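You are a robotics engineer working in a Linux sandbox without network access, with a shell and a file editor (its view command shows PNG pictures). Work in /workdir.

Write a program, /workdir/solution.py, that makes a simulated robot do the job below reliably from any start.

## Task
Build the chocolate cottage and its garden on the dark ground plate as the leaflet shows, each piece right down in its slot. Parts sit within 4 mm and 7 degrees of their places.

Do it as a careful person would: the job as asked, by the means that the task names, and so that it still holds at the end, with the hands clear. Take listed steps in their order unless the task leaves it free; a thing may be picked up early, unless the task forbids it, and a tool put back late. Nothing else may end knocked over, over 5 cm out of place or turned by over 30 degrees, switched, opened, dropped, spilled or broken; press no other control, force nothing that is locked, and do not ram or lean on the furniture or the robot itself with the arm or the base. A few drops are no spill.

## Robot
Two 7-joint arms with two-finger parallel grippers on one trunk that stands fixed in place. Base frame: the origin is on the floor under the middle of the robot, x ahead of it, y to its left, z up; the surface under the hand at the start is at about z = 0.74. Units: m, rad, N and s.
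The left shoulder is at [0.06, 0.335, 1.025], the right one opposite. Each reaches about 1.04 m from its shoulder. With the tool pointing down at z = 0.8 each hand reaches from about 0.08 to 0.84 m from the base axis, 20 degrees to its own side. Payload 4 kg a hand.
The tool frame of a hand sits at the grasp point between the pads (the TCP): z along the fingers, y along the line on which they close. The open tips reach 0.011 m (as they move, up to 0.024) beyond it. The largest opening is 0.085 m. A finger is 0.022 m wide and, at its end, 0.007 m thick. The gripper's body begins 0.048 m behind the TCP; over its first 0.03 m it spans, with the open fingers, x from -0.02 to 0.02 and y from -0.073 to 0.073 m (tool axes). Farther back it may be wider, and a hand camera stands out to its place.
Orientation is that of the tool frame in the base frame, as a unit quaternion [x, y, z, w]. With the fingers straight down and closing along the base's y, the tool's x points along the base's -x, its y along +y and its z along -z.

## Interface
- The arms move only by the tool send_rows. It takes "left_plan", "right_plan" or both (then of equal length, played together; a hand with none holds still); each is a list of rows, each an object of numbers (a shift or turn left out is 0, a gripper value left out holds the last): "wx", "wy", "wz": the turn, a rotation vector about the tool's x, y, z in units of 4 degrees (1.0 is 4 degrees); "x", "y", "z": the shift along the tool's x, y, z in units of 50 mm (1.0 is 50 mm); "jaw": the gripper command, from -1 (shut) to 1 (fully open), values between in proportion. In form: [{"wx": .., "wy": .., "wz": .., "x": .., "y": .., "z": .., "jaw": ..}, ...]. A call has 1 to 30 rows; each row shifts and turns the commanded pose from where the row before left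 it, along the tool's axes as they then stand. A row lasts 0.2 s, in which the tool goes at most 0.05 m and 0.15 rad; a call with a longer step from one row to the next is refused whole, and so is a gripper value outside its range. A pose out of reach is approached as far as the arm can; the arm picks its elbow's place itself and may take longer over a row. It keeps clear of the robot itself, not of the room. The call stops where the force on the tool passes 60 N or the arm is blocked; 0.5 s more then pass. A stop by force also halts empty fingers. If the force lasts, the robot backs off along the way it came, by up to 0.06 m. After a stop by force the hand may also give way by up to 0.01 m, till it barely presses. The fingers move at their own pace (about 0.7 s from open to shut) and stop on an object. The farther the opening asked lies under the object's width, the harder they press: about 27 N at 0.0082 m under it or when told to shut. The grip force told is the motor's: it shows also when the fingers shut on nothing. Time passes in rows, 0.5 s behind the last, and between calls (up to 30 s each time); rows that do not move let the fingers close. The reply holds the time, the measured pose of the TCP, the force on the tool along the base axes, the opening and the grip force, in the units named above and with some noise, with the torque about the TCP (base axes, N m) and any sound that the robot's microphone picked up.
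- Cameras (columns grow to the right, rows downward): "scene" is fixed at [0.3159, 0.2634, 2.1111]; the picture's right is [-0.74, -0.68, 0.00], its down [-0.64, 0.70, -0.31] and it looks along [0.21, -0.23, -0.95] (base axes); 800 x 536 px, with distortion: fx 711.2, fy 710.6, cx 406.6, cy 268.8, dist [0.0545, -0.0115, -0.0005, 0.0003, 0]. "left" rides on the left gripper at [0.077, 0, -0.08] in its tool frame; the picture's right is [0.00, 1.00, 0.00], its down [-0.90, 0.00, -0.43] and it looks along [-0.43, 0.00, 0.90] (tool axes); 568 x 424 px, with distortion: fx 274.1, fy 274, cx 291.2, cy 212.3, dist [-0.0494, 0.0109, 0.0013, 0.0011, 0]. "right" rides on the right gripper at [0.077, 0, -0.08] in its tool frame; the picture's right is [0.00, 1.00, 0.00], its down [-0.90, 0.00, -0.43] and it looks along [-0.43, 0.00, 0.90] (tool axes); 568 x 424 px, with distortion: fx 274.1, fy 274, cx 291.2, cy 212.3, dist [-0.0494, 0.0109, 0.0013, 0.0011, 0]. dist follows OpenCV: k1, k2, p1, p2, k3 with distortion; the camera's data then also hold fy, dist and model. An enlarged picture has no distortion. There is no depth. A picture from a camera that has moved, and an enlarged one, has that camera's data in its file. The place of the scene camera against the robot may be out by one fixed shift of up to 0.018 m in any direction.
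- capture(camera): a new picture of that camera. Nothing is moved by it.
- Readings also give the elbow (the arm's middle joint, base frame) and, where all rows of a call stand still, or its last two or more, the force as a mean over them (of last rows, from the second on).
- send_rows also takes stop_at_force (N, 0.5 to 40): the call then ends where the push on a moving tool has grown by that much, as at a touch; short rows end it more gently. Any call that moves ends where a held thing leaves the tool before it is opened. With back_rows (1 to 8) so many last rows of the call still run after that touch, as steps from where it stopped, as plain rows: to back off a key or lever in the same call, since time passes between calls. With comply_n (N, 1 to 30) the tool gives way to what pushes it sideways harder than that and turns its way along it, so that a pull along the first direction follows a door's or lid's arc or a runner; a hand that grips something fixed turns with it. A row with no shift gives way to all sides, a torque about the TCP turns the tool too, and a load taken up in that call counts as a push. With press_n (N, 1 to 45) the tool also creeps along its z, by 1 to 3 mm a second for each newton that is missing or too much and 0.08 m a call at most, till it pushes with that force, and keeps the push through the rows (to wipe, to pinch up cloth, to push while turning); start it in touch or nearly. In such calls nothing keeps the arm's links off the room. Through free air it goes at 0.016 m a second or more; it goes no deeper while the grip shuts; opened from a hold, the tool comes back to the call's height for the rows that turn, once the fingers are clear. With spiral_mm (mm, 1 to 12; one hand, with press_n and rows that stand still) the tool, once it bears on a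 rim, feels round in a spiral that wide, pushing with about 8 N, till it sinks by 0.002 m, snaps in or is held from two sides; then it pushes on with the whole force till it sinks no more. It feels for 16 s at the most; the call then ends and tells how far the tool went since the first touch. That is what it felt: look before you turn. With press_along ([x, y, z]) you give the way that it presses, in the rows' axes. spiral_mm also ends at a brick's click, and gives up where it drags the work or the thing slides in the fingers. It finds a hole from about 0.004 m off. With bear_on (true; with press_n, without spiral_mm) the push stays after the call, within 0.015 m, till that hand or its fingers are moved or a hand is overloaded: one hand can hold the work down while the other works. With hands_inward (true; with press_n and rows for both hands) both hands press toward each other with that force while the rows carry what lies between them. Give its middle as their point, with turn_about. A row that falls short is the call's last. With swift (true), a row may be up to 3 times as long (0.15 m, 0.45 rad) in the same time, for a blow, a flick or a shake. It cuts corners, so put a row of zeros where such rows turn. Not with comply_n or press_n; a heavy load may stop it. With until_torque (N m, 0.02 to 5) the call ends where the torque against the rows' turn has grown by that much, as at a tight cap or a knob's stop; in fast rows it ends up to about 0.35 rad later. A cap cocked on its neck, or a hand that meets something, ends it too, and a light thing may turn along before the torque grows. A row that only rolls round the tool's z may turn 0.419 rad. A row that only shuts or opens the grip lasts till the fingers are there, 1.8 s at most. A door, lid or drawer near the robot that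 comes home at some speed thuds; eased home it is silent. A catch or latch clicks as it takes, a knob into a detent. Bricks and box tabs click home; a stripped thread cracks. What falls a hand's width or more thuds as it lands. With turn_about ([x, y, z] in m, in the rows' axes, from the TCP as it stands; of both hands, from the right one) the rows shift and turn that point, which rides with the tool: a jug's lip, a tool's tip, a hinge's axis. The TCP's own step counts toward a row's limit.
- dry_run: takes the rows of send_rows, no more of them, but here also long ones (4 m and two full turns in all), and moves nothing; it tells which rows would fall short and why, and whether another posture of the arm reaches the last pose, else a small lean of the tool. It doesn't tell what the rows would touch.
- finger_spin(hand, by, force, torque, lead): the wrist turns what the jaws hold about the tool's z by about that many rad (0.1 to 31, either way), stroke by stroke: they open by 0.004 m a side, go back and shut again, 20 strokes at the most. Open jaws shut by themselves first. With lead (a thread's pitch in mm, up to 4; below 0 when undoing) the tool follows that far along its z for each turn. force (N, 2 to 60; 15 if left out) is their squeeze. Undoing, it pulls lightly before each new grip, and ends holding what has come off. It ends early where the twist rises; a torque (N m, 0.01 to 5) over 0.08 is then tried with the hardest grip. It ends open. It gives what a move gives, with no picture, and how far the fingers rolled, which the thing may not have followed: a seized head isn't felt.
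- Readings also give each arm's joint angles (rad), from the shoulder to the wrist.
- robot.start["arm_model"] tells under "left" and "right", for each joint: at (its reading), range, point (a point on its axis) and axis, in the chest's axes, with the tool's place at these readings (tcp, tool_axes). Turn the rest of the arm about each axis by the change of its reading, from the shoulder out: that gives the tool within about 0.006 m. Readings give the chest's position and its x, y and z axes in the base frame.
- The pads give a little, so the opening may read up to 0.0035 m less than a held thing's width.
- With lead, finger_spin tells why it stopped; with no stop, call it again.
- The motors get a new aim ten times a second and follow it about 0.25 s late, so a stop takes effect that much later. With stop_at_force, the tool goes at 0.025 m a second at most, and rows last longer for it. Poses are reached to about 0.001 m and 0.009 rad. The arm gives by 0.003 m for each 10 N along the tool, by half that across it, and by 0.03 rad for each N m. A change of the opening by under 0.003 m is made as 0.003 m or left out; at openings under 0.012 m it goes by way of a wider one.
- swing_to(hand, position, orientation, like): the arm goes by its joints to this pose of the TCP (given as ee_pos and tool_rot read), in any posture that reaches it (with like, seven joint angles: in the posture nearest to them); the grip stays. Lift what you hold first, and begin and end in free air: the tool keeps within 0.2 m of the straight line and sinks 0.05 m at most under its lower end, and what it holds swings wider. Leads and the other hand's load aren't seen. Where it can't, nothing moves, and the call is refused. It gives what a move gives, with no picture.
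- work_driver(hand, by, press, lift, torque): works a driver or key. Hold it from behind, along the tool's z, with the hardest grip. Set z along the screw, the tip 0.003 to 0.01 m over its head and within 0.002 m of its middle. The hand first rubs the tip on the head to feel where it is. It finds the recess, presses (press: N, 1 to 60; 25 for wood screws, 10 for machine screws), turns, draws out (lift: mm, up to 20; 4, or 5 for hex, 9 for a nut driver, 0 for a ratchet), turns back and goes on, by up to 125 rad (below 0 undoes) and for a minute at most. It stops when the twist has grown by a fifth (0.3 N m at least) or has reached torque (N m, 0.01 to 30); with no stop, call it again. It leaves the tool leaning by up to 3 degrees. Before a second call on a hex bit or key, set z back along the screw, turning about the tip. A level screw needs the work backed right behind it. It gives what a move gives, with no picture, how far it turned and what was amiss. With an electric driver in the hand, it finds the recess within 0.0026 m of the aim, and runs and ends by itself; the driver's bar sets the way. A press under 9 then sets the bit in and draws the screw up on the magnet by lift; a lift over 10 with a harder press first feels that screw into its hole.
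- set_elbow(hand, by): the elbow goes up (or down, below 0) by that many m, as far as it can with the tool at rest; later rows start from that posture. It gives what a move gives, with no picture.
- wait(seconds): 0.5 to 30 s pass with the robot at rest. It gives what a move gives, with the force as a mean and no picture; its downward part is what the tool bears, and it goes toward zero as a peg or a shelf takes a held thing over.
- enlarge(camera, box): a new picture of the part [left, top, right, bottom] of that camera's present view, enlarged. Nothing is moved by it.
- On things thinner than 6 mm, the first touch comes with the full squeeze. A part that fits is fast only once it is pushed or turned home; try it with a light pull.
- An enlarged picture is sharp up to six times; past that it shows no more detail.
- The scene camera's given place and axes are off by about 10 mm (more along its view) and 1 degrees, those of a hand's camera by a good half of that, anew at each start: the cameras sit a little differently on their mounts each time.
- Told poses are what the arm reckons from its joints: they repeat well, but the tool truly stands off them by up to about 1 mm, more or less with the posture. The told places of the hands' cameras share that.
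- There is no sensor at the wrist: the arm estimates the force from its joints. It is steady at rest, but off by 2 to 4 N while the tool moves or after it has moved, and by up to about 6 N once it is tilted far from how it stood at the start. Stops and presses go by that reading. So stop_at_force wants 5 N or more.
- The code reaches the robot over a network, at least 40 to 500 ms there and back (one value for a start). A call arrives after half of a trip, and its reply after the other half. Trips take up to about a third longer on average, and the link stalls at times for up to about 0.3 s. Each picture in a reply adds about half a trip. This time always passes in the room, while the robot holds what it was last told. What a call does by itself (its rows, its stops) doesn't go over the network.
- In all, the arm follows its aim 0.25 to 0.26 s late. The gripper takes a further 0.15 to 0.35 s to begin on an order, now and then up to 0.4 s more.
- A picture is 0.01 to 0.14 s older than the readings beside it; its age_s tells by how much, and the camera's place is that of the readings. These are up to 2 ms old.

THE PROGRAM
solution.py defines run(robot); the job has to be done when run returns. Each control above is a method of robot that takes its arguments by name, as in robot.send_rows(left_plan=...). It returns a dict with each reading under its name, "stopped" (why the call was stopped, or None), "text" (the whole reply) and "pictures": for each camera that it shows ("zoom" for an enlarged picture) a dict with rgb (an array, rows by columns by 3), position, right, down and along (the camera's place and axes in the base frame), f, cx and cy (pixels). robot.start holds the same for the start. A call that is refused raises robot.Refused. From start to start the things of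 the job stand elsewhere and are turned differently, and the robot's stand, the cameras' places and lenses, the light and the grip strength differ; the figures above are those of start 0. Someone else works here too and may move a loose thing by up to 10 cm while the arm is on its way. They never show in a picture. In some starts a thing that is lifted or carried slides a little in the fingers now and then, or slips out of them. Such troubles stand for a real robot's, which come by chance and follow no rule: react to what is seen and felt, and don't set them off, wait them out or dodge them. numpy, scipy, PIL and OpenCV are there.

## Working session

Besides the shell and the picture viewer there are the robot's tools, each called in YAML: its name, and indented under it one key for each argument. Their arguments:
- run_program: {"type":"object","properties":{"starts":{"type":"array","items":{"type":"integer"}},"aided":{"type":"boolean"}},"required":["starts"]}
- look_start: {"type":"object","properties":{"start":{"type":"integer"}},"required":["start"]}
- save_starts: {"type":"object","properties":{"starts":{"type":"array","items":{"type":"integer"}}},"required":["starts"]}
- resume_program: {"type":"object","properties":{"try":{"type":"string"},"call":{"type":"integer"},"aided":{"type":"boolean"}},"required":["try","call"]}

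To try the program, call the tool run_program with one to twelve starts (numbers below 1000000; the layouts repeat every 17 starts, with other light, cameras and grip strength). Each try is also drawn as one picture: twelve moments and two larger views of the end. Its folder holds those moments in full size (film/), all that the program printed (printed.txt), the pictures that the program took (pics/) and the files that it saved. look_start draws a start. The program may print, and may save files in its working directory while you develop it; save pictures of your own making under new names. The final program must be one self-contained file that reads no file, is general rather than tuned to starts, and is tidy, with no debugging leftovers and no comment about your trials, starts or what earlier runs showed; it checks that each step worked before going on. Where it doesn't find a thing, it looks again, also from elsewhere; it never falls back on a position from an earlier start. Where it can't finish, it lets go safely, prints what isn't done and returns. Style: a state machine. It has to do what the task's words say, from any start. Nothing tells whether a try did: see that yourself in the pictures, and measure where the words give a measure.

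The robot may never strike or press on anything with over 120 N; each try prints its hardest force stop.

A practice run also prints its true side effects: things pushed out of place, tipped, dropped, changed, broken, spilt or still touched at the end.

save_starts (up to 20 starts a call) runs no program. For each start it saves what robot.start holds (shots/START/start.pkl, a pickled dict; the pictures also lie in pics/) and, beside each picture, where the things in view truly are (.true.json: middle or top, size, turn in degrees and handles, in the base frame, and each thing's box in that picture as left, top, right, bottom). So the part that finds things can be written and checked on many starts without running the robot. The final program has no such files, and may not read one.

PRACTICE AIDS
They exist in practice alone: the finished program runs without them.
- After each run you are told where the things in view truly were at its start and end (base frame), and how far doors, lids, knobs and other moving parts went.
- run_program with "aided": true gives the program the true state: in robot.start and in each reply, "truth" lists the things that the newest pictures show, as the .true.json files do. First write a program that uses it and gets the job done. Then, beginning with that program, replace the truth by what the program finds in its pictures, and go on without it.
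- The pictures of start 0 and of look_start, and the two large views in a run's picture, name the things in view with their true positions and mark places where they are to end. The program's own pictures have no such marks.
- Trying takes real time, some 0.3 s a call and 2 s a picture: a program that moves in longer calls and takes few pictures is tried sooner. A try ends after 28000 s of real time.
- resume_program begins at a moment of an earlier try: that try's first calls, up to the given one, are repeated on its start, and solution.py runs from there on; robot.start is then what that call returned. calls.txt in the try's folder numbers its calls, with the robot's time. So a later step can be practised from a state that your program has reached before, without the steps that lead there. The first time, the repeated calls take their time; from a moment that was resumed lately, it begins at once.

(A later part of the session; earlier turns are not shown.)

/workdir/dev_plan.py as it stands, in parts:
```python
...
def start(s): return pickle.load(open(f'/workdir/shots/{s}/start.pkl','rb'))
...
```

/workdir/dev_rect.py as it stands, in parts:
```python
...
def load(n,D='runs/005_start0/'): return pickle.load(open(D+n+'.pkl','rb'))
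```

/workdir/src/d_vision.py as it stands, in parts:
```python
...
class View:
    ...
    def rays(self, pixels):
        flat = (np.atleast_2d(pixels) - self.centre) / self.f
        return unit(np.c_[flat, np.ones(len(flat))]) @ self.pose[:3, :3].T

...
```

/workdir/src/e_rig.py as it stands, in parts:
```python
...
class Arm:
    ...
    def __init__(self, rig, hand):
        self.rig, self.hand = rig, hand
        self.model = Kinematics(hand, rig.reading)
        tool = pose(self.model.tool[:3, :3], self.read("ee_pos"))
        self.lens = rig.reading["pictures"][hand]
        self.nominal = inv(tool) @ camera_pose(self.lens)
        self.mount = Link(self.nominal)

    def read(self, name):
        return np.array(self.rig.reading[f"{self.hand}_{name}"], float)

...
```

```bash
cd /workdir && cat src/d_vision.py src/d_vision2.py
```

```text
# ---------------------------------------------------------------- fitting models to the edges in pictures

class Link:
    """A pose in a chain. Once freed, a fit may shift it along and turn it about the axes of its pivot."""

    def __init__(self, base):
        self.base, self.change, self.pivot, self.spread = base, np.zeros(6), np.eye(4), None

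    def free(self, spread, pivot=np.eye(4)):
        """The spread is in mm and degrees."""
        self.base, self.change, self.pivot = self.pose, np.zeros(6), pivot
        self.spread = np.array(spread) * np.repeat([MM, DEG], 3)
        return self

    @property
    def pose(self):
        return self.base @ self.pivot @ twist(self.change) @ inv(self.pivot) if self.change.any() else self.base


def compose(chain):
    T = np.eye(4)
    for link in chain:
        T = T @ link.pose
    return T


@dataclass(eq=False)
class Item:
    """A shape at the end of a chain of links; one that is not traced only hides others."""
    shape: Shape
    chain: list
    traced: bool = True

    @property
    def pose(self):
        return compose(self.chain)


class View:
    """A picture free of distortion, with the chain of its camera and the items that it may show."""

    def __init__(self, picture, chain, items=()):
        self.f, self.centre = float(picture["f"]), np.array([picture["cx"], picture["cy"]], float)
        self.rgb = np.asarray(picture["rgb"], np.float32)[..., :3]
        if picture.get("dist") is not None:
            lens = np.array([[self.f, 0, self.centre[0]], [0, picture["fy"], self.centre[1]], [0, 0, 1]])
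            plain = lens.copy()
            plain[1, 1] = self.f
            self.rgb = cv2.undistort(self.rgb, lens, np.asarray(picture["dist"], float), None, plain)
        self.size = np.array(self.rgb.shape[1::-1])
        self.chain, self.items = chain, list(items)

    @property
    def pose(self):
        return compose(self.chain)

    def project(self, points):
        local = apply(inv(self.pose), points)
        return self.f * local[..., :2] / np.maximum(local[..., 2:], 1e-3) + self.centre, local[..., 2]

    def rays(self, pixels):
        flat = (np.atleast_2d(pixels) - self.centre) / self.f
        return unit(np.c_[flat, np.ones(len(flat))]) @ self.pose[:3, :3].T

    def shows(self, pixels, margin=3):
        return ((pixels >= margin) & (pixels < self.size - 1 - margin)).all(-1)

    def sample(self, pixels):
        pixels = pixels.astype(np.float32)
        return cv2.remap(self.rgb, pixels[..., 0], pixels[..., 1], cv2.INTER_LINEAR, borderMode=cv2.BORDER_REPLICATE)


def outline_points(view, item, spacing):
    """Points, with their directions, along the item's outlines and creases that face the camera."""
    T = item.pose
    a, b, n1, n2 = item.shape.edges.transpose(1, 0, 2)
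    to_eye = apply(inv(T), view.pose[:3, 3]) - a
    front1, front2 = (n1 * to_eye).sum(1) > 0, (n2 * to_eye).sum(1) > 0
    chosen = (front1 != front2) | (front1 & ((n1 * n2).sum(1) < 0.6))
    a, b = apply(T, a[chosen]), apply(T, b[chosen])
    (pa, da), (pb, db) = view.project(a), view.project(b)
    length = np.where(np.minimum(da, db) > 0.02, np.linalg.norm(pb - pa, axis=1), 0)
    counts = np.where(length > 2.5, np.clip(length // spacing, 1, 150), 0).astype(int)
    edge = np.repeat(np.arange(len(a)), counts)
    share = (np.arange(len(edge)) - np.repeat(np.cumsum(counts) - counts, counts) + 0.5) / counts[edge]
    points, along = a[edge] + (b - a)[edge] * share[:, None], unit(pb - pa)[edge]
    inside = view.shows(view.project(points)[0], 4)
    return points[inside], along[inside]


class Trace:
    """The visible edges of one item in one view, and what the picture shows across each of them."""

    def __init__(self, view, item, things, links, spacing=7):
        self.view, self.item = view, item
        eye = view.pose[:3, 3]
        points, along = outline_points(view, item, spacing)
        pixels, across = view.project(points)[0], along[:, ::-1] * [-1, 1]
        rays = view.rays(np.vstack([pixels, pixels - 1.5 * across, pixels + 1.5 * across]))
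        depth, colour, normal, owner = [np.split(v, 3) for v in cast(things, eye, rays)]
        seen = depth[0] > np.linalg.norm(points - eye, axis=1) - 0.25 * MM
        contrast = PALETTE[colour[2]] - PALETTE[colour[1]]
        marked = np.linalg.norm(contrast, axis=1) > 0
        jump = np.abs(np.minimum(depth[1], 9) - np.minimum(depth[2], 9)) > 6 * MM
        keep = seen & (marked | jump | ((normal[1] * normal[2]).sum(1) < 0.6))
        self.points, self.pixels, self.along, self.across = points[keep], pixels[keep], along[keep], across[keep]
        self.contrast, self.marked = unit(contrast[keep]), marked[keep]
        self.per_mm = view.f * MM / view.project(self.points)[1]
        self.rates = self._rates(links)

    def _rates(self, links):
        """By how many pixels each edge moves across itself for a change of each link."""
        view = self.view
        aside = ((self.pixels - view.centre) * self.across).sum(1) / view.f
        pull = (np.c_[self.across, -aside] * (self.per_mm / MM)[:, None]) @ view.pose[:3, :3].T
        rates = np.zeros((len(pull), 6 * len(links)))
        for sign, chain in ((1, self.item.chain), (-1, view.chain)):
            for i, link in enumerate(chain):
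                if link in links:
                    T, k = compose(chain[:i + 1]) @ link.pivot, 6 * links.index(link)
                    rates[:, k:k + 3] += sign * pull @ T[:3, :3]
                    rates[:, k + 3:k + 6] += sign * np.cross(self.points - T[:3, 3], pull) @ T[:3, :3]
        return rates

    def scan(self, reach):
        """Strength (0 to 1, at peaks only) and exact offset of the picture's edges across each model edge."""
        steps = np.arange(-reach - 3, reach + 4)
        line = self.pixels[:, None] + steps[None, :, None] * self.across[:, None]
        profile = np.mean([self.view.sample(line + k * self.along[:, None]) for k in (-2, -1, 0, 1, 2)], axis=0)
        slope = gaussian_filter1d(profile, 1.0, axis=1, order=1)
        plain = np.linalg.norm(slope, axis=2)
        rise = np.where(self.marked[:, None], np.maximum((slope * self.contrast[:, None]).sum(2), 0.15 * plain), plain)
        before, here, after = rise[:, 2:-4], rise[:, 3:-3], rise[:, 4:-2]
        peak = (here >= before) & (here > after) & self.view.shows(line[:, 3:-3], 1)
        relative = here / (profile[:, 3:-3].mean(2) + 25)
        strength = np.where(peak, relative ** 2 / (relative ** 2 + 0.05 ** 2), 0)
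        fine = np.where(peak, (before - after) / np.minimum(2 * (before - 2 * here + after), -1e-6), 0)
        return strength * np.where(self.marked, 1, 0.5)[:, None], steps[3:-3] + fine


def trace_all(views, links):
    traces = []
    for view in views:
        things = [Thing("", item.shape, item.pose) for item in view.items]
        traces += [Trace(view, item, things, links) for item in view.items if item.traced]
    return [t for t in traces if len(t.points)]


def best_step(rates, strength, now, spread):
    """Cross-entropy search for the change that lays the most model edges on edges of the pictures."""
    rng = np.random.default_rng(0)
    some = rng.permutation(len(rates))[:600]
    rates, strength = rates[some], strength[some]
    rows, reach = np.arange(len(rates)), strength.shape[1] // 2
    best, centre, root = np.zeros(len(now)), np.zeros(len(now)), np.diag(1.3 * spread)
    offsets = np.arange(2 * reach + 1)
    for _ in range(6):
        blur = max(1.2, 0.22 * np.median(np.linalg.norm(rates @ root, axis=1)))
        kernel = np.exp(-0.5 * (np.subtract.outer(offsets, offsets) / blur) ** 2)
        table = np.zeros((len(rates), 2 * reach + 3), np.float32)
        for k in offsets:
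            table[:, k + 1] = (strength * kernel[k]).max(1)
        tries = np.vstack([best, centre + rng.standard_normal((1200, len(now))) @ root.T])
        cells = np.clip(np.rint(tries @ rates.T).astype(int) + reach + 1, 0, 2 * reach + 2)
        score = table[rows, cells].mean(1) - 0.002 * (((tries + now) / spread) ** 2).sum(1)
        elite = tries[np.argsort(-score)[:50]]
        best, centre = elite[0], elite[:15].mean(0)
        root = np.linalg.cholesky(np.cov(elite.T) + np.diag((0.02 * spread) ** 2))
    return best


def fit(views, links, search=True):
    """Changes the links till the traced items lie on the pictures' edges; gives the links' covariance."""
    spread = np.concatenate([link.spread for link in links])
    covariance = np.diag(spread ** 2)
    for wide in ([True] if search else []) + [False, False]:
        traces = trace_all(views, links)
        if not traces:
            break
        rates, per_mm = np.vstack([t.rates for t in traces]), np.concatenate([t.per_mm for t in traces])
        reach = int(np.clip(3 * np.percentile(np.linalg.norm(rates * spread, axis=1), 90), 8, 70)) if wide else 8
        strength, offset = (np.vstack(v) for v in zip(*[t.scan(reach) for t in traces]))
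        now = np.concatenate([link.change for link in links])
        step = best_step(rates, strength, now, spread) if wide else np.zeros(len(now))
        noise = np.hypot(0.5, 0.12 * per_mm)
        for slack in (5, 3.5, 2.5, 2, 1.5, 1.5):
            miss = offset - (rates @ step)[:, None]
            belief = strength * np.exp(-0.5 * (miss / (slack * noise)[:, None]) ** 2)
            pick = np.arange(len(rates)), belief.argmax(1)
            weighted = rates.T * (belief[pick] / (3 * noise) ** 2)
            covariance = np.linalg.inv(weighted @ rates + np.diag(spread ** -2.0))
            step = covariance @ (weighted @ offset[pick] - now / spread ** 2)
        for link, change in zip(links, step.reshape(-1, 6)):
            link.change = link.change + change
    return covariance


def agreement(views, item):
    """The share of the item's colour edges that the pictures show, and how many were looked at."""
    hits = []
    for view in views:
        if item in view.items:
            trace = Trace(view, item, [Thing("", i.shape, i.pose) for i in view.items], [])
            if trace.marked.any():
                strength, offset = trace.scan(5)
                close = np.abs(offset) < (1.2 + 0.35 * trace.per_mm)[:, None]
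                hits += list(((strength * close).max(1) > 0.3)[trace.marked])
    return (float(np.mean(hits)) if hits else 0.0), len(hits)


# ---------------------------------------------------------------- finding things by their colours

def colour_classes(view):
    """For each pixel the nearest colour of the palette, judged against the bright grey of the table."""
    rgb = cv2.GaussianBlur(view.rgb, (0, 0), 0.9) + 4
    level = rgb.mean(2)
    grey = (np.ptp(rgb, axis=2) < 0.2 * level) & (level > 0.6 * np.percentile(level, 97))
    white = np.median(rgb[grey], axis=0) if grey.sum() > 200 else np.full(3, np.percentile(level, 97))

    def features(c):
        return np.stack([np.log(c[..., 0] / c[..., 1]), np.log(c[..., 2] / c[..., 1]), np.log(c.mean(-1))], -1)

    seen, known = features(rgb / white), features((PALETTE + 4) / (PALETTE[0] + 4))
    known[COLOUR_ID["robot"]] = known[COLOUR_ID["slot"]] = 9
    tolerance = 0.035 + 0.17 * np.hypot(known[:, 0], known[:, 1])
    spread = np.c_[tolerance, tolerance, np.full(len(known), 0.3)]
    return np.argmin([(((seen - k) / s) ** 2).sum(2) + np.log(s).sum() for k, s in zip(known[:-1], spread)], axis=0)


def draw(view, things, shrink=1):
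    """The things' colours as the view would show them, -1 elsewhere."""
    canvas = np.full(tuple(view.size[::-1] // shrink), -1, np.int16)
    to_camera, patches = inv(view.pose), []
    for thing in things:
        T = to_camera @ thing.pose
        for s in thing.shape.bulk:
            local = apply(T, s.points)
            if local[:, 2].min() > 0.01:
                pixels = (view.f * local[:, :2] / local[:, 2:] + view.centre) / shrink
                patches.append((apply(thing.pose, s.points)[:, 2].max(), s.colour, np.clip(pixels, -4000, 4000)))
    for _, colour, pixels in sorted(patches, key=lambda patch: patch[0]):
        cv2.fillConvexPoly(canvas, cv2.convexHull(np.rint(pixels * 4).astype(np.int32)), colour, cv2.LINE_8, 2)
    return canvas


def on_level(view, pixel, z):
    eye, ray = view.pose[:3, 3], view.rays(np.array(pixel, float))[0]
    return eye + ray * (z - eye[2]) / min(ray[2], -0.05)


def guesses(view, shape, rests, headings, hidden, level):
    """Poses at which the shape, lying in one of its rests, covers a blob of its colours; with that cover."""
    colours = list({s.colour for s in shape.bulk})
    classes = view.classes
    if COLOUR_ID["dark"] in colours:
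        classes = np.where(np.isin(classes, (COLOUR_ID["milk"], COLOUR_ID["black"])), COLOUR_ID["dark"], classes)
    main = max(shape.bulk, key=lambda s: np.prod(s.high - s.low)).colour
    wanted = np.isin(classes, [c for c in colours if c == main or c != COLOUR_ID["cream"]]) & ~hidden
    wanted = cv2.morphologyEx(wanted.astype(np.uint8), cv2.MORPH_OPEN, np.ones((2, 2), np.uint8))
    count, labels, stats, centres = cv2.connectedComponentsWithStats(wanted)
    shrink = 2 if shape.radius > 0.05 else 1
    small = (slice(0, view.size[1] // shrink * shrink, shrink), slice(0, view.size[0] // shrink * shrink, shrink))
    classes, shown, found = classes[small], ~hidden[small], []
    for blob in np.argsort(-stats[1:, 4])[:12] + 1:
        spot = on_level(view, centres[blob], level)
        if not within(spot, BENCH):
            continue
        contour = max(cv2.findContours((labels == blob).astype(np.uint8), cv2.RETR_EXTERNAL, cv2.CHAIN_APPROX_SIMPLE)[0], key=len)
        area = cv2.fillConvexPoly(np.zeros(labels.shape, np.uint8), cv2.convexHull(contour), 1)[small].astype(bool) & shown
        if area.sum() < 12:
            continue
        target = np.argwhere(area).mean(0)[::-1] * shrink
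        for rest in rests:
            for heading in headings:
                T = turn(Z, heading) @ rest
                T = shift((spot - apply(T, shape.middle)) * (1, 1, 0) + Z * level) @ T
                for _ in range(2):
                    cover = (draw(view, [Thing("", shape, T)], shrink) >= 0) & shown
                    if not 0.3 < area.sum() / max(cover.sum(), 1) < 2.5:
                        break
                    centre = np.argwhere(cover).mean(0)[::-1] * shrink
                    T = shift(on_level(view, target, level) - on_level(view, centre, level)) @ T
                else:
                    drawn = draw(view, [Thing("", shape, T)], shrink)
                    cover = (drawn >= 0) & shown
                    alike = ((cover & area).sum() + (cover & (drawn == classes)).sum()) / 2
                    found.append((alike / (cover | area).sum(), T))
    return sorted(found, key=lambda entry: -entry[0])


def within(point, bounds):
    return all(low <= v <= high for v, (low, high) in zip(point, bounds))


BENCH = ((0.42, 1.08), (-0.72, 0.72))
```

```bash
cd /workdir && cat src/f_plan.py dev_plan.py truth.py exp_head.py build.py vw.py
```

```text
# ---------------------------------------------------------------- planning grips

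PICK_GAP, RELEASE_GAP, LEAST_ROOM = 6 * MM, 3.5 * MM, 1.2 * MM


@dataclass
class Grips:
    """Poses of the tool in a part's frame, with the part's width between the jaws and a cost for each."""
    tools: np.ndarray
    widths: np.ndarray
    costs: np.ndarray


def pinch_grips(kind, axis, width, across, along):
    """Every way to lay the pads on one pair of faces: from all sides, and from shallow to deep."""
    plane = pose(np.c_[X, Z, -Y], (0, 0, kind.shape.middle[2])) if axis is Z else pose(np.c_[np.cross(axis, Z), axis, Z])
    u, v = (np.linspace(a, b, round((b - a) / 1.5) + 1) * MM for a, b in (across, along))
    patch = np.array(list(product(u, [0], v)))
    patch = patch[kind.shape.distance(apply(plane, patch + Y * (width / 2 - 1.2) * MM), MM) <= 0.01 * MM]
    centre = apply(inv(plane), kind.shape.middle)
    enough = min(0.3 * len(patch), 110) if len(u) > 1 else min(0.9 * len(patch), 9)
    found = []
    for degrees in range(0, 360, 15):
        facing = turn(Y, degrees)
        x, _, z = apply(inv(facing), patch).T
        grid = np.array(list(product(np.arange(x.min() - 8 * MM, x.max() + 9 * MM, (4 if len(u) > 1 else 2) * MM),
                                     np.arange(z.min() + 2 * MM, z.max() + 20 * MM, 1.5 * MM))))
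        aside, depth = np.abs(x - grid[:, :1]), grid[:, 1:] - z
        under = (aside < 11 * MM) & (depth > 0)
        hold = np.clip(np.minimum(11 * MM - aside, depth) / (3 * MM), 0, 1).sum(1) / enough
        deepest = np.where(aside < 13 * MM, depth, 0).max(1)
        for (gx, gz), share, inside in zip(*(v[(hold > 0.22) & (deepest < 26 * MM)] for v in (grid, hold, under))):
            lever = np.linalg.norm((patch[inside].mean(0) - centre) * (1, 0, 0.3))
            cost = 3 * max(1 - share, 0) ** 2 + 8 * lever + 0.5 * (kind.pinches[0][0] is not axis)
            tool = plane @ facing @ shift((gx, 0, gz - tip_reach(width * MM)))
            found += [(tool, width * MM, cost), (tool @ turn(Z, 180), width * MM, cost)]
    return found


@lru_cache(maxsize=None)
def grips_of(kind):
    return Grips(*map(np.array, zip(*[grip for pinch in kind.pinches for grip in pinch_grips(kind, *pinch)])))


def raised(T, height):
    return shift(Z * height) @ T


@dataclass
class Way:
    """How a hand visits a part: it hovers above it, and when empty it comes and goes by way of a step back."""
    part: np.ndarray
    tool: np.ndarray
    back: float
    rise: float
    posture: np.ndarray


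class Visit:
    """What it costs one arm to take a part at a pose, or leave it there, for each grip; worked out as needed."""

    def __init__(self, arm, kind, grips, part, things, gap_, rise):
        self.model, self.kind, self.grips, self.things, self.gap, self.rise = arm.model, kind, grips, things, gap_, rise
        self.parts, self.ways = part @ kind.symmetries, {}
        tools = self.parts[None] @ grips.tools[:, None]
        spare = np.minimum(self.model.spare_reach(tools), self.model.spare_reach(raised(tools, rise)))
        along = tools[..., :3, 2]
        outward = unit((part[:3, 3] - self.model.shoulder) * (1, 1, 0))
        costs = 0.35 * (np.arccos(np.clip(-along[..., 2], -1, 1)) / (45 * DEG)) ** 2 + 1.5 * np.maximum(-tools[..., 2, 0], 0)
        costs += 2 * np.maximum(1 - spare / 0.06, 0) ** 2 + np.maximum(-along @ outward, 0)
        costs += 0.3 * np.maximum(self.model.side * along[..., 1], 0) + 0.1 * (1 - tools[..., :3, 0] @ outward)
        self.costs = np.where((spare > 0.012) & (along[..., 2] < 0.05), costs, np.inf)
        for width in np.unique(grips.widths):
            chosen = np.isfinite(self.costs) & (grips.widths == width)[:, None]
            tips = np.vstack([s.points for s in hand_at(width + gap_).solids[:6]])
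            self.costs[chosen] += np.where(clearance(tips, tools[chosen], things, 2 * MM) > LEAST_ROOM, 0, np.inf)
        self.best = self.costs.min(1)

    def way(self, g):
        return self.ways.get((g, self.costs[g].argmin()))

    def refine(self, g):
        """Tests the most promising turn of the part for grip g; true if there was one left to test."""
        if self.way(g):
            return False
        s = self.costs[g].argmin()
        extra, self.ways[g, s] = self._examine(self.parts[s], self.parts[s] @ self.grips.tools[g], self.grips.widths[g])
        self.costs[g, s] += extra
        self.best[g] = self.costs[g].min()
        return True

    def _examine(self, part, tool, width):
        shut, wide = hand_at(width).skin, hand_at(width + 2 * self.gap).skin
        everything = self.things + [Thing(self.kind.shape, part)]
        room = clearance(wide, tool, self.things, 6 * MM)[0]
        if room > LEAST_ROOM:
            room = min(room, clearance(shut, [raised(tool, h * MM) for h in (0, 8, 20, 40)], self.things, 6 * MM).min())
        for back in (0, 0.035) if room > LEAST_ROOM else ():
            off = tool @ shift(-back * Z)
            path = line(tool, off, 0.01) + [tool] + [raised(off, h * MM) for h in (8, 20, 40, 70)]
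            if clearance(wide, path, everything, 3 * MM).min() > min(room - 0.3 * MM, 2 * MM):
                tracks = self.model.postures([raised(tool, self.rise), raised(tool, self.rise / 2), tool])
                if tracks:
                    extra = 1.2 * (1 - room / (6 * MM)) ** 2 + tracks[0][0] + 3 * back
                    return extra, Way(part, tool, back, self.rise, tracks[0][1][0])
                break
        return np.inf, None


def cheapest_grip(costs, visits, patience=1500):
    """The grip that serves all the visits at about the least cost, with that cost."""
    tested = []
    for count in range(patience):
        totals = costs + sum(visit.best for visit in visits)
        g = totals.argmin()
        if not np.isfinite(totals[g]) or (tested and min(tested)[0] < totals[g] + 0.02 * len(tested) + count / 400):
            break
        if not any(visit.refine(g) and not visit.way(g) for visit in visits):
            tested.append((costs[g] + sum(visit.best[g] for visit in visits), g))
    return min(tested, default=(np.inf, None))


@dataclass
class Pass:
    """A part going from one hand to the other: the grips' indices, the part's pose and both postures there."""
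    give: int
    take: int
    part: np.ndarray
    postures: dict


def meeting(tools, widths, arms, things):
    """A pose of the part at which both hands, with these grips on it, are at ease; with their postures."""
    left, right = tools["left"], tools["right"]
    apart = unit(left[:3, 2] - right[:3, 2])
    between = pose(aimed(apart, left[:3, 2] + right[:3, 2] + 0.01 * left[:3, 0]), (left[:3, 3] + right[:3, 3]) / 2)
    for height, ahead, dip in product((0.94, 1.0), (0.56, 0.5), (60, 30, 90, 0, 120, -30, 180)):
        part = pose(aimed(-Y, spin(Y * dip * DEG) @ X), (ahead, 0, height)) @ inv(between)
        postures = {}
        for hand, arm in arms.items():
            tool = part @ tools[hand]
            if arm.model.spare_reach(tool) > 0.04 and clearance(hand_at(widths[hand]).skin, tool, things, 0.04)[0] > 0.03:
                tracks = arm.model.postures([tool @ shift(-PASS_BACK * Z), tool])
                postures.update({hand: track for strain, track in tracks[:1] if strain < 1.2})
        if len(postures) == 2:
            return part, postures
    return None


PASS_BACK = 0.07


def cheapest_pass(kind, arms, giver, given, give_costs, give_visits, taking, things, patience=500):
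    """The cheapest way for the giver to hand the part over so that the other hand can make its visit."""
    taken, taker = taking.grips, OTHER[giver]
    a, b = give_costs + sum(visit.best for visit in give_visits), taken.costs + taking.best
    rows, columns = (np.nonzero(np.isfinite(v))[0] for v in (a, b))
    rows, columns = rows[::len(rows) // 1200 + 1], columns[::len(columns) // 1200 + 1]
    pairs = 1 + given.tools[rows, :3, 2] @ taken.tools[columns, :3, 2].T
    pairs = np.where(pairs < 1.55, 0.8 * np.maximum(pairs - 0.7, 0), np.inf)
    for depth, apart in ((15, 30), (-10, 48), (-60, 95)):
        here, there = (apply(T, Z * depth * MM) for T in (given.tools[rows], taken.tools[columns]))
        pairs[cdist(here, there) < apart * MM] = np.inf
    for _ in range(patience if pairs.size else 0):
        totals = pairs + (give_costs + sum(visit.best for visit in give_visits))[rows, None] + (taken.costs + taking.best)[columns]
        i, j = np.unravel_index(totals.argmin(), totals.shape)
        g, t = rows[i], columns[j]
        if not np.isfinite(totals[i, j]):
            break
        if any([visit.refine(g) and not visit.way(g) for visit in give_visits]) or (taking.refine(t) and not taking.way(t)):
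            continue
        tools, widths = {giver: given.tools[g], taker: taken.tools[t]}, {giver: given.widths[g], taker: taken.widths[t]}
        if hands_fit(kind, tools, widths):
            place = meeting(tools, widths, arms, things)
            if place:
                return totals[i, j], Pass(g, t, *place)
        alike = [np.abs(T - T[k]).max((1, 2)) < 3.5 * MM for T, k in ((given.tools[rows], i), (taken.tools[columns], j))]
        pairs[np.ix_(*alike)] = np.inf
    return np.inf, None


def hands_fit(kind, tools, widths):
    """Whether each hand can come and go, open, while the other one holds the part."""
    for hand, other in OTHER.items():
        path = [tools[hand] @ shift(-Z * back * MM) for back in (0, 12, 25, 45)]
        wide = hand_at(widths[hand] + 2 * PICK_GAP).skin
        if (clearance(wide, path, [Thing(hand_at(widths[other]), tools[other])], 6 * MM).min() < 4 * MM
                or clearance(wide, path, [Thing(kind.shape, np.eye(4))], 3 * MM).min() < 2 * MM):
            return False
    return True
import glob,pickle,time,sys
exec(''.join(open(f).read() for f in sorted(glob.glob('/workdir/src/[abcef]_*.py'))))
from truth import things as truth
np.set_printoptions(precision=2,suppress=True,linewidth=160)
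# hat / pot places read off the top-down mosaics (pixel in tile)
HP={0:((157,134),(106,136)),1:((149,149),(113,146)),2:((144,111),(116,75)),3:((148,140),(175,146)),4:((162,141),(155,95)),5:((190,121),(127,112)),6:((177,86),(126,139)),7:((140,149),(136,70)),8:((167,130),(141,88)),9:((155,129),(132,129)),10:((141,118),(152,78)),11:((174,130),(143,116)),12:((162,103),(124,73)),13:((190,117),(153,113)),14:((171,115),(164,82)),15:((178,129),(144,94)),16:((190,108),(129,71))}
def layout(s):
    T=truth(s); g=lambda n:[t for t in T if t['name']==n]; P=lambda t:shift([t['centre'][0],t['centre'][1],0.74])@turn(Z,t['yaw'])
    plate=Thing(PLATE.shape,P(g('chocolate ground plate')[0]),kind=PLATE); out=[plate]
    gab=min(g('chocolate gable'),key=lambda t:t['centre'][0]) if len(g('chocolate gable'))==2 else None
    hr=P(gab)@standing(55,-25,0) if gab else P(g('chocolate chimney')[0])@standing(-65,-60,0)
    lt=g('lower tree half'); gr=P(lt[0])@standing(40,-50,0) if lt else P(g('upper tree half')[0])@standing(-50,-50,0)
    for k,M in ((HOUSE_RACK,hr),(GARDEN_RACK,gr)):
        r=Thing(k.shape,M,kind=k); out.append(r)
        out+=[Thing(c.shape,standing(x,y,RACK_FLOOR),r,c) for c,x,y in RACKS[k]]
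    out+=[Thing(ROOF.shape,P(t),kind=ROOF) for t in g('chocolate roof')]
    w=g('wafer roll'); w=P(w[0]) if w else shift([0.7,-0.5,0.74])@turn(Z,-90)
    out.append(Thing(WAFER.shape,w@turn(Z,90)@standing(0,0,5.5)@turn(Y,90),kind=WAFER))
    for k,(u,v) in zip((HAT,POT),HP[s%17]): out.append(Thing(k.shape,shift([1.15-v*0.0025,0.6-u*0.0025,0.74]),kind=k))
    return out
def start(s): return pickle.load(open(f'/workdir/shots/{s}/start.pkl','rb'))
if __name__=='__main__':
    for k in (GABLE,WALL,DOOR,CHIMNEY,ROOF,FENCE,LOWER_TREE,UPPER_TREE,STALK,POT,HAT,WAFER):
        t=time.time(); print(k.name,len(grips_of(k).costs),round(time.time()-t,1),end='; ')
    print(len(hand_at(0.02).skin))
    table=Thing(Shape([box((400,1300),(-800,800),(-40,0),'table')]),shift(Z*0.74))
    for s in map(int,sys.argv[1:]):
        class Rb: start=start(s)
        rig=Rig(Rb); arms={h:Arm(rig,h) for h in HANDS}; W=layout(s); plate=W[0]; done={}
        for st in leaflet_steps():
            t=time.time()
            piece=min([x for x in W if x.kind is st.kind and x not in done.values()],key=lambda x:x.middle[0]); G=grips_of(st.kind)
            seat=raised((done[st.on] if st.on else plate).pose@st.seat,st.let_go*MM); env=[x for x in W if x is not piece]+[table]
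            def rise(T):
                top=max(x.corners[:,2].max() for x in env[:-1]+[plate] if np.linalg.norm((x.middle-T[:3,3])[:2])<0.13 or x is plate)
                return max(0.04,top+0.02-apply(T,st.kind.shape.corners)[:,2].min())
            V={h:(Visit(arms[h],st.kind,G,piece.pose,env,PICK_GAP,max(0.08,rise(piece.pose))),Visit(arms[h],st.kind,G,seat,env,RELEASE_GAP,rise(seat))) for h in HANDS}
            t1=time.time()-t
            (c,g),h=min(((cheapest_grip(G.costs,V[h]),h) for h in HANDS),key=lambda e:e[0][0])
            def d(v,g):
                w=v.way(g); return 'tilt %2.0f camz %4.1f spare %3.0f back %2.0f room %.1f'%(np.degrees(np.arccos(-w.tool[2,2])),w.tool[2,0],1000*v.model.spare_reach(raised(w.tool,w.rise)),w.back*1000,1000*clearance(hand_at(G.widths[g]+2*v.gap).skin,w.tool,env,.01)[0])
            if g is not None: txt=f'{h[0]} {c:.1f} w{G.widths[g]*1000:.0f} g{G.costs[g]:.1f} tip {apply(G.tools[g],Z*tip_reach(G.widths[g]))*1000} | {d(V[h][0],g)} | {d(V[h][1],g)}'
            else: txt='NO DIRECT'
            if c>5:
                (c2,p),h=min(((cheapest_pass(st.kind,arms,h,G,G.costs,[V[h][0]],V[OTHER[h]][1],env),h) for h in HANDS),key=lambda e:e[0][0])
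                txt+=f'\n      PASS {h[0]} {c2:.1f} '+(f'w{G.widths[p.give]*1000:.0f} {G.widths[p.take]*1000:.0f} {d(V[h][0],p.give)} | {d(V[OTHER[h]][1],p.take)} {p.part[:3,3]}' if p else 'NONE')
            print(s,f'{st.name:16s}{t1:.1f}/{time.time()-t:.1f}s',txt)
            piece.put(raised(seat,-st.let_go*MM),plate); done[st.name]=piece
import json,glob,numpy as np
def things(s):
    out=[]
    for f in sorted(glob.glob(f'shots/{s}/pics/*.true.json')):
        for t in json.load(open(f))['things']:
            if not any(t['name']==o['name'] and t['centre']==o['centre'] for o in out): out.append(t)
    return out
if __name__=='__main__':
    import pickle
    for s in range(17):
        T=things(s); st=pickle.load(open(f'shots/{s}/start.pkl','rb'))
        def g(n): return ' '.join('(%.3f %.3f %4.0f)'%(t['centre'][0],t['centre'][1],t['yaw']) for t in T if t['name']==n)
        print(s,'z',T[0]['foot_top_z'],'plate',g('chocolate ground plate'),'gab',g('chocolate gable'),'lt',g('lower tree half'),'roof',g('chocolate roof'),'waf',g('wafer roll'),'hat',g('toadstool hat'),'top',g('chimney top'),st['chest position'],st['left_ee_pos'],st['right_ee_pos'])
    S={}
    for s in range(17):
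        for t in things(s): S.setdefault(t['name'],set()).add((tuple(t['size']),t['tilt']))
    print(S)
import pickle,time
np.set_printoptions(precision=2,suppress=True,linewidth=160)
DOWN=pose(np.diag([-1.,1,-1]))
def go(arm,T):
    ps=arm.model.postures([T]); 
    if not ps: print('no posture',T); return
    q0=arm.joints; q1=min((p[1][0] for p in ps),key=lambda q:np.abs(q-q0).max())
    P=arm.model.forward(q0+np.linspace(0,1,400)[:,None]*(q1-q0))[0]; P[0]=arm.tool; P[-1]=T; out=[0]
    for k in range(1,400):
        d,a=gap(P[out[-1]],P[k])
        if d>0.04 or a>0.125 or k==399: out.append(k)
    t=arm.rig.reading['time_s']; st=arm.follow([P[k] for k in out[1:]])
    print(arm.hand,'rows',len(out),'minz',P[:,2,3].min().round(3),st,np.array(gap(arm.tool,T))*1000,'asked',q1,'got',arm.joints,arm.rig.reading['time_s']-t)
def go2(arm,T):
    ps=arm.model.postures([T]); 
    if not ps: print('no posture',T); return
    arm.swing(T,ps[0][1][0]); arm.rig.call('wait',seconds=0.5)
    print(arm.hand,'swing',np.round(gap(arm.tool,T),4),'asked',ps[0][1][0],'got',arm.joints)
def keep(arm,name,P=None,k=1):
    if P is None: p=arm.picture()
    else:
        c=apply(inv(arm.tool@arm.nominal),np.array(P)); u=arm.lens['cx']+arm.lens['f']*c[0]/c[2]; v=arm.lens['cy']+arm.lens['f']*c[1]/c[2]
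        hw,hh=284/k,212/k; u=np.clip(u,hw,568-hw); v=np.clip(v,hh,424-hh); p=arm.picture([u-hw,v-hh,u+hw,v+hh])
    p=dict(p); p['hand']=arm.hand; p['read']={k:v for k,v in arm.rig.reading.items() if k.startswith(('left_','right_'))}
    pickle.dump(p,open(name+'.pkl','wb')); cv2.imwrite(name+'.png',p['rgb'][...,::-1])
def looking(target,dist,R):
    cam=np.array([0.077,0,-0.08]); al=np.array([-0.43,0,0.903]); R=R[:3,:3]
    return pose(R,np.array(target)-R@al*dist-R@cam)
def say(arm,tag,ref=None):
    r=arm.rig.reading
    print(tag,'pos',(arm.tool[:3,3] if ref is None else apply(inv(ref),arm.tool[:3,3]))*1000,'F',arm.read('force'),'M',arm.read('moment'),'open',arm.opening,arm.read('gripper_force'),r['stopped'],'t',r['time_s'])
"""build.py [extra files...]: concatenates src/*.py (+ dev trailers) into solution.py"""
import sys,glob
text=''.join(open(f).read() for f in sorted(glob.glob('/workdir/src/*.py')))
for f in sys.argv[1:]: text+='\n\n'+open(f).read()
open('/workdir/solution.py','w').write(text); print(len(text.splitlines()),'lines')
import sys,cv2
from mont import mont
D=sys.argv[1]; cols=int(sys.argv[2]); N=sys.argv[3:]
def g(n):
    i=cv2.imread(f'{D}/{n}.png'); return cv2.convertScaleAbs(i,alpha=1.4)[::-1,::-1].copy()
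mont([g(n) for n in N],cols,'v/a.png',1,N)
```

```bash
cd /workdir && sed -i 's/Link(self.nominal)/Frame(self.nominal)/' src/e_rig.py && time python3 dev_plan.py 0 2>&1 | cut -c1-260
```

```text
gable 19700 1.8; side wall 19242 1.3; door 13634 0.3; chimney 10340 0.4; roof 10452 0.3; fence 13328 0.3; lower tree half 14314 0.6; upper tree half 14854 0.6; toadstool stalk 11086 0.2; chimney top 9374 0.1; toadstool hat 7844 0.1; wafer roll 27684 0.4; 3165
0 back gable      0.2/2.7s NO DIRECT
      PASS l 2.0 w8 8 tilt 45 camz  0.7 spare 103 back  0 room 10.0 | tilt 60 camz  0.9 spare  27 back  0 room 10.0 [ 0.6  -0.01  0.87]
0 front gable     0.2/1.2s l 1.7 w8 g0.1 tip [-5.3  0.  61.1] | tilt 45 camz  0.7 spare  56 back  0 room 10.0 | tilt 45 camz  0.7 spare  41 back  0 room 10.0
0 right wall      0.4/7.4s l 2.0 w8 g0.1 tip [-9.19  0.   51.56] | tilt 30 camz  0.5 spare 216 back  0 room 10.0 | tilt 30 camz  0.5 spare  32 back  0 room 5.6
0 left wall       0.4/11.1s l 1.2 w8 g0.1 tip [-9.19  0.   51.56] | tilt 30 camz  0.5 spare 169 back  0 room 10.0 | tilt 30 camz  0.5 spare  67 back  0 room 5.6
0 chimney         0.2/5.2s l 2.0 w20 g0.1 tip [-0.4   0.   83.11] | tilt 45 camz  0.7 spare  94 back  0 room 10.0 | tilt 45 camz  0.7 spare  61 back  0 room 10.0
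0 door            0.3/2.6s l 2.1 w26 g0.6 tip [ 0.   -6.44 15.82] | tilt 15 camz  0.3 spare 264 back  0 room 6.7 | tilt 15 camz  0.3 spare  40 back  0 room 3.1
0 right roof      0.1/0.7s r 1.1 w57 g0.4 tip [  0.   -10.68   7.15] | tilt 15 camz  0.3 spare  71 back  0 room 7.8 | tilt 42 camz  0.2 spare 151 back 35 room 7.6
0 left roof       0.0/0.6s NO DIRECT
      PASS r 3.6 w57 57 tilt 30 camz  0.5 spare 137 back  0 room 4.9 | tilt 67 camz  0.7 spare 245 back 35 room 1.8 [0.57 0.02 0.92]
0 chimney top     1.2/4.8s l 1.5 w17 g0.0 tip [-7.62  0.   12.18] | tilt 45 camz  0.7 spare 200 back  0 room 6.6 | tilt 45 camz  0.7 spare  94 back  0 room 6.2
0 wafer roll      0.9/3.5s r 2.0 w11 g0.3 tip [ 1.52  0.   29.75] | tilt 15 camz  0.3 spare 143 back  0 room 2.1 | tilt 15 camz  0.3 spare  77 back  0 room 3.2
0 toadstool stalk 2.3/41.2s l 2.1 w14 g0.0 tip [-5.59  0.   20.04] | tilt 45 camz  0.7 spare 232 back  0 room 6.3 | tilt 45 camz  0.7 spare 103 back  0 room 4.3
0 lower tree half 0.2/1.2s r 1.8 w6 g0.2 tip [-0.53  0.   61.01] | tilt 45 camz  0.7 spare 115 back  0 room 10.0 | tilt 45 camz  0.7 spare  33 back  0 room 4.6
0 toadstool hat   1.1/6.5s l 3.2 w36 g0.3 tip [7.78 0.   8.21] | tilt 45 camz  0.7 spare 191 back  0 room 3.3 | tilt 45 camz  0.7 spare  56 back  0 room 7.0
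0 upper tree half 0.2/2.5s r 2.2 w6 g0.5 tip [-13.11   0.    35.7 ] | tilt 30 camz  0.5 spare 111 back  0 room 10.0 | tilt 30 camz  0.5 spare  79 back  0 room 1.8
0 left fence      0.2/2.4s r 0.7 w6 g0.0 tip [ 0.73  0.   19.98] | tilt 15 camz  0.3 spare 220 back  0 room 9.8 | tilt 15 camz  0.3 spare  57 back  0 room 8.7
0 middle fence    0.2/22.1s NO DIRECT
      PASS r 1.7 w6 6 tilt 45 camz  0.7 spare 147 back  0 room 4.7 | tilt 45 camz  0.7 spare 100 back  0 room 3.5 [0.58 0.01 0.91]
0 right fence     0.2/9.3s r 1.0 w6 g0.1 tip [ 9.43  0.   14.15] | tilt 15 camz  0.3 spare 174 back  0 room 4.0 | tilt 15 camz  0.3 spare 111 back  0 room 2.1
real	2m11.895s
user	2m14.809s
sys	0m1.885s
```

View /workdir/start0/pics/000_scene.png

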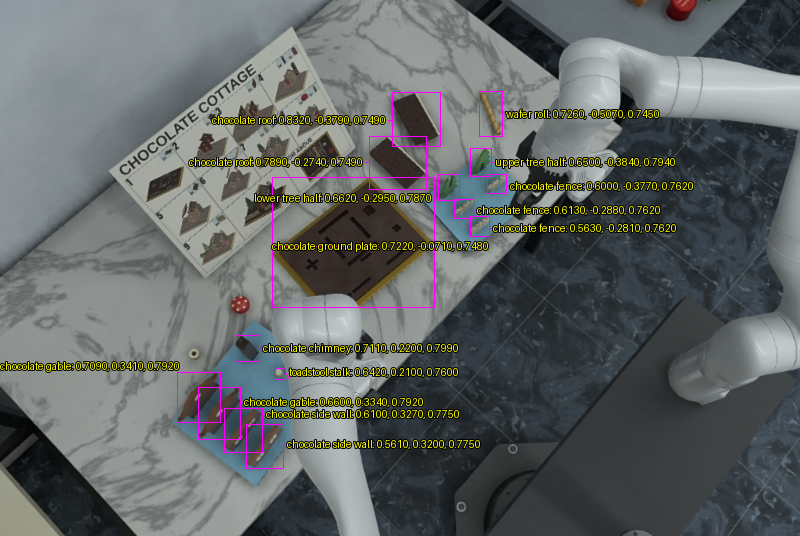

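```bash
cd /workdir && ls runs/005_start0 runs/005_start0/pics | head -70 | tr '\n' ' ' && python3 - <<'E'
import pickle,glob,numpy as np,json
np.set_printoptions(precision=4,suppress=True)
for f in sorted(glob.glob('runs/005_start0/*.pkl'))[:5]:
    p=pickle.load(open(f,'rb')); print(f,p['rgb'].shape,{k:v for k,v in p.items() if k not in('rgb','read')})
print(open(sorted(glob.glob('shots/0/pics/*scene.true.json'))[0]).read()[:900])
E
```

```text
runs/005_start0: calls.txt chim.pkl chim.png chim_0.pkl chim_0.png door.pkl door.png door_0.pkl door_0.png fe.pkl fe.png fe_0.pkl fe_0.png film film.png g0.pkl g0.png g0z.pkl g0z.png g1z.pkl g1z.png g2z-30.pkl g2z-30.png g2z-85.pkl g2z-85.png g2z100.pkl g2z100.png gab.pkl gab.png gab_0.pkl gab_0.png hat.pkl hat.png hat_0.pkl hat_0.png hat_1.pkl hat_1.png hats.pkl hats.png hats_0.pkl hats_0.png hats_1.pkl hats_1.png hats_2.pkl hats_2.png lp0.pkl lp0.png lp0_0.pkl lp0_0.png lp0_1.pkl lp0_1.png lp0_2.pkl lp0_2.png lp0_3.pkl lp0_3.png lp1.pkl lp1.png lp1_0.pkl lp1_0.png lp1_1.pkl lp1_1.png lp1_2.pkl lp1_2.png lp1_3.pkl lp1_3.png lrack.pkl lrack.png lrack_0.pkl lrack_0.png runs/005_start0/chim.pkl (424, 568, 3) {'position': array([0.5063, 0.1911, 0.9469]), 'right': array([-0.1373,  0.9906, -0.0032]), 'down': array([0.5642, 0.0809, 0.8217]), 'along': array([ 0.8142,  0.111 , -0.5699]), 'f': 274.1, 'cx': 291.2, 'cy': 212.3, 'fy': 274.0, 'dist': array([-0.0494,  0.0109,  0.0013,  0.0011,  0.    ]), 'model': 'radial', 'age_s': 0.04, 'hand': 'left'}
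runs/005_start0/chim_0.pkl (421, 568, 3) {'position': array([0.5063, 0.1911, 0.9469]), 'right': array([-0.1373,  0.9906, -0.0032]), 'down': array([0.5643, 0.0809, 0.8217]), 'along': array([ 0.8142,  0.111 , -0.57  ]), 'f': 809.0, 'cx': 281.2, 'cy': 206.8, 'age_s': 0.033, 'hand': 'left'}
runs/005_start0/door.pkl (424, 568, 3) {'position': array([0.3739, 0.1718, 0.9161]), 'right': array([-0.1434,  0.9897, -0.0059]), 'down': array([0.5584, 0.0858, 0.8251]), 'along': array([ 0.8171,  0.115 , -0.565 ]), 'f': 274.1, 'cx': 291.2, 'cy': 212.3, 'fy': 274.0, 'dist': array([-0.0494,  0.0109,  0.0013,  0.0011,  0.    ]), 'model': 'radial', 'age_s': 0.024, 'hand': 'left'}
runs/005_start0/door_0.pkl (421, 568, 3) {'position': array([0.3739, 0.1718, 0.9161]), 'right': array([-0.1435,  0.9897, -0.0059]), 'down': array([0.5585, 0.0859, 0.8251]), 'along': array([ 0.817,  0.115, -0.565]), 'f': 1627.0, 'cx': 281.0, 'cy': 210.5, 'age_s': 0.04, 'hand': 'left'}
runs/005_start0/fe.pkl (424, 568, 3) {'position': array([ 0.3562, -0.2521,  0.887 ]), 'right': array([ 0.1417,  0.9899, -0.0012]), 'down': array([ 0.49  , -0.0691,  0.869 ]), 'along': array([ 0.8601, -0.1237, -0.4948]), 'f': 274.1, 'cx': 291.2, 'cy': 212.3, 'fy': 274.0, 'dist': array([-0.0494,  0.0109,  0.0013,  0.0011,  0.    ]), 'model': 'radial', 'age_s': 0.038, 'hand': 'right'}
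{"time_s": 0.0, "things": [{"name": "chocolate ground plate", "centre": [0.722, -0.071, 0.748], "size": [0.264, 0.204, 0.017], "yaw": -95.0, "tilt": 0, "foot_top_z": [0.74, 0.757], "box": [272, 177, 434, 307]}, {"name": "chocolate gable", "centre": [0.709, 0.341, 0.792], "size": [0.107, 0.008, 0.096], "yaw": -82.0, "tilt": 0, "foot_top_z": [0.744, 0.84], "box": [177, 372, 220, 422]}, {"name": "chocolate gable", "centre": [0.66, 0.334, 0.792], "size": [0.107, 0.008, 0.096], "yaw": -82.0, "tilt": 0, "foot_top_z": [0.744, 0.84], "box": [198, 387, 240, 439]}, {"name": "chocolate side wall", "centre": [0.61, 0.327, 0.775], "size": [0.082, 0.008, 0.063], "yaw": -82.0, "tilt": 0, "foot_top_z": [0.744, 0.807], "box": [224, 408, 262, 452]}, {"name": "chocolate side wall", "centre": [0.561, 0.32, 0.775], "size": [0.082, 0.008, 0.063], "yaw": -82.0, "tilt": 0, "foot_top_z": [0.744, 0.807], "box": [
```

```bash
cd /workdir && ls runs/006_start0 runs/006_start0/film | tr '\n' ' '; cat mont.py
```

```text
runs/006_start0: calls.txt f0.pkl f0.png f0d.pkl f0d.png f0r.pkl f0r.png f0z.pkl f0z.png f10d.pkl f10d.png f11d.pkl f11d.png f1d.pkl f1d.png f2d.pkl f2d.png f3d.pkl f3d.png f4d.pkl f4d.png f5d.pkl f5d.png f6d.pkl f6d.png f7d.pkl f7d.png f8d.pkl f8d.png f9d.pkl f9d.png fend.pkl fend.png film film.png hatheld.pkl hatheld.png pics printed.txt roofheld.pkl roofheld.png ru0.pkl ru0.png ru0z.pkl ru0z.png ru1.pkl ru1.png ru1z.pkl ru1z.png ru2.pkl ru2.png ru2z.pkl ru2z.png solution.py  runs/006_start0/film: 00_0s.png 01_17s.png 02_41s.png 03_57s.png 04_75s.png 05_92s.png 06_109s.png 07_129s.png 08_152s.png 09_192s.png 10_238s.png 11_272s.png import sys, cv2, numpy as np
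def mont(ims, cols, out, scale=1.0, labels=None):
    ims=[cv2.imread(i) if isinstance(i,str) else i for i in ims]
    h=max(i.shape[0] for i in ims); w=max(i.shape[1] for i in ims)
    rows=(len(ims)+cols-1)//cols
    M=np.zeros((rows*h,cols*w,3),np.uint8)
    for k,i in enumerate(ims):
        r,c=divmod(k,cols); M[r*h:r*h+i.shape[0],c*w:c*w+i.shape[1]]=i
        if labels: cv2.putText(M,str(labels[k]),(c*w+5,r*h+22),0,0.7,(0,255,255),2)
    if scale!=1: M=cv2.resize(M,None,fx=scale,fy=scale,interpolation=cv2.INTER_AREA if scale<1 else cv2.INTER_CUBIC)
    cv2.imwrite(out,M)
if __name__=="__main__":
    mont(sys.argv[4:],int(sys.argv[2]),sys.argv[1],float(sys.argv[3]),[a.split('/')[-1][:12] for a in sys.argv[4:]])
```

View /workdir/runs/006_start0/film/11_272s.png

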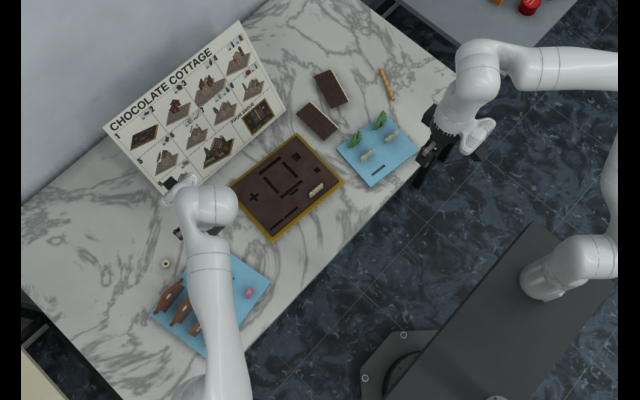

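```bash
cd /workdir && python3 - <<'E'
import pickle,numpy as np,cv2
from scipy.optimize import least_squares
np.set_printoptions(precision=3,suppress=True)
p=pickle.load(open('shots/0/start.pkl','rb'))['pictures']['scene']
K=np.array([[p['f'],0,p['cx']],[0,p['fy'],p['cy']],[0,0,1]])
px=np.array([[205,275],[355,148],[294,28],[110,171]],float)
n=cv2.undistortPoints(px[:,None],K,np.array(p['dist']))[:,0]
R=np.c_[p['right'],p['down'],p['along']]; rays=np.c_[n,np.ones(4)]@R.T; o=np.array(p['position'])
P=lambda i,z:o+rays[i]*(z-o[2])/rays[i,2]
A,B=P(0,.74),P(1,.74)
r=least_squares(lambda z:np.r_[P(2,z[0])-P(3,z[0])-(B-A)],[0.9]); z=r.x[0]
print(A,B,P(2,z),P(3,z),r.fun)
E
```

```text
[0.913 0.213 0.74 ] [ 0.889 -0.198  0.74 ] [ 1.023 -0.206  1.014] [1.047 0.205 1.014] [ 0. -0.  0.]
```

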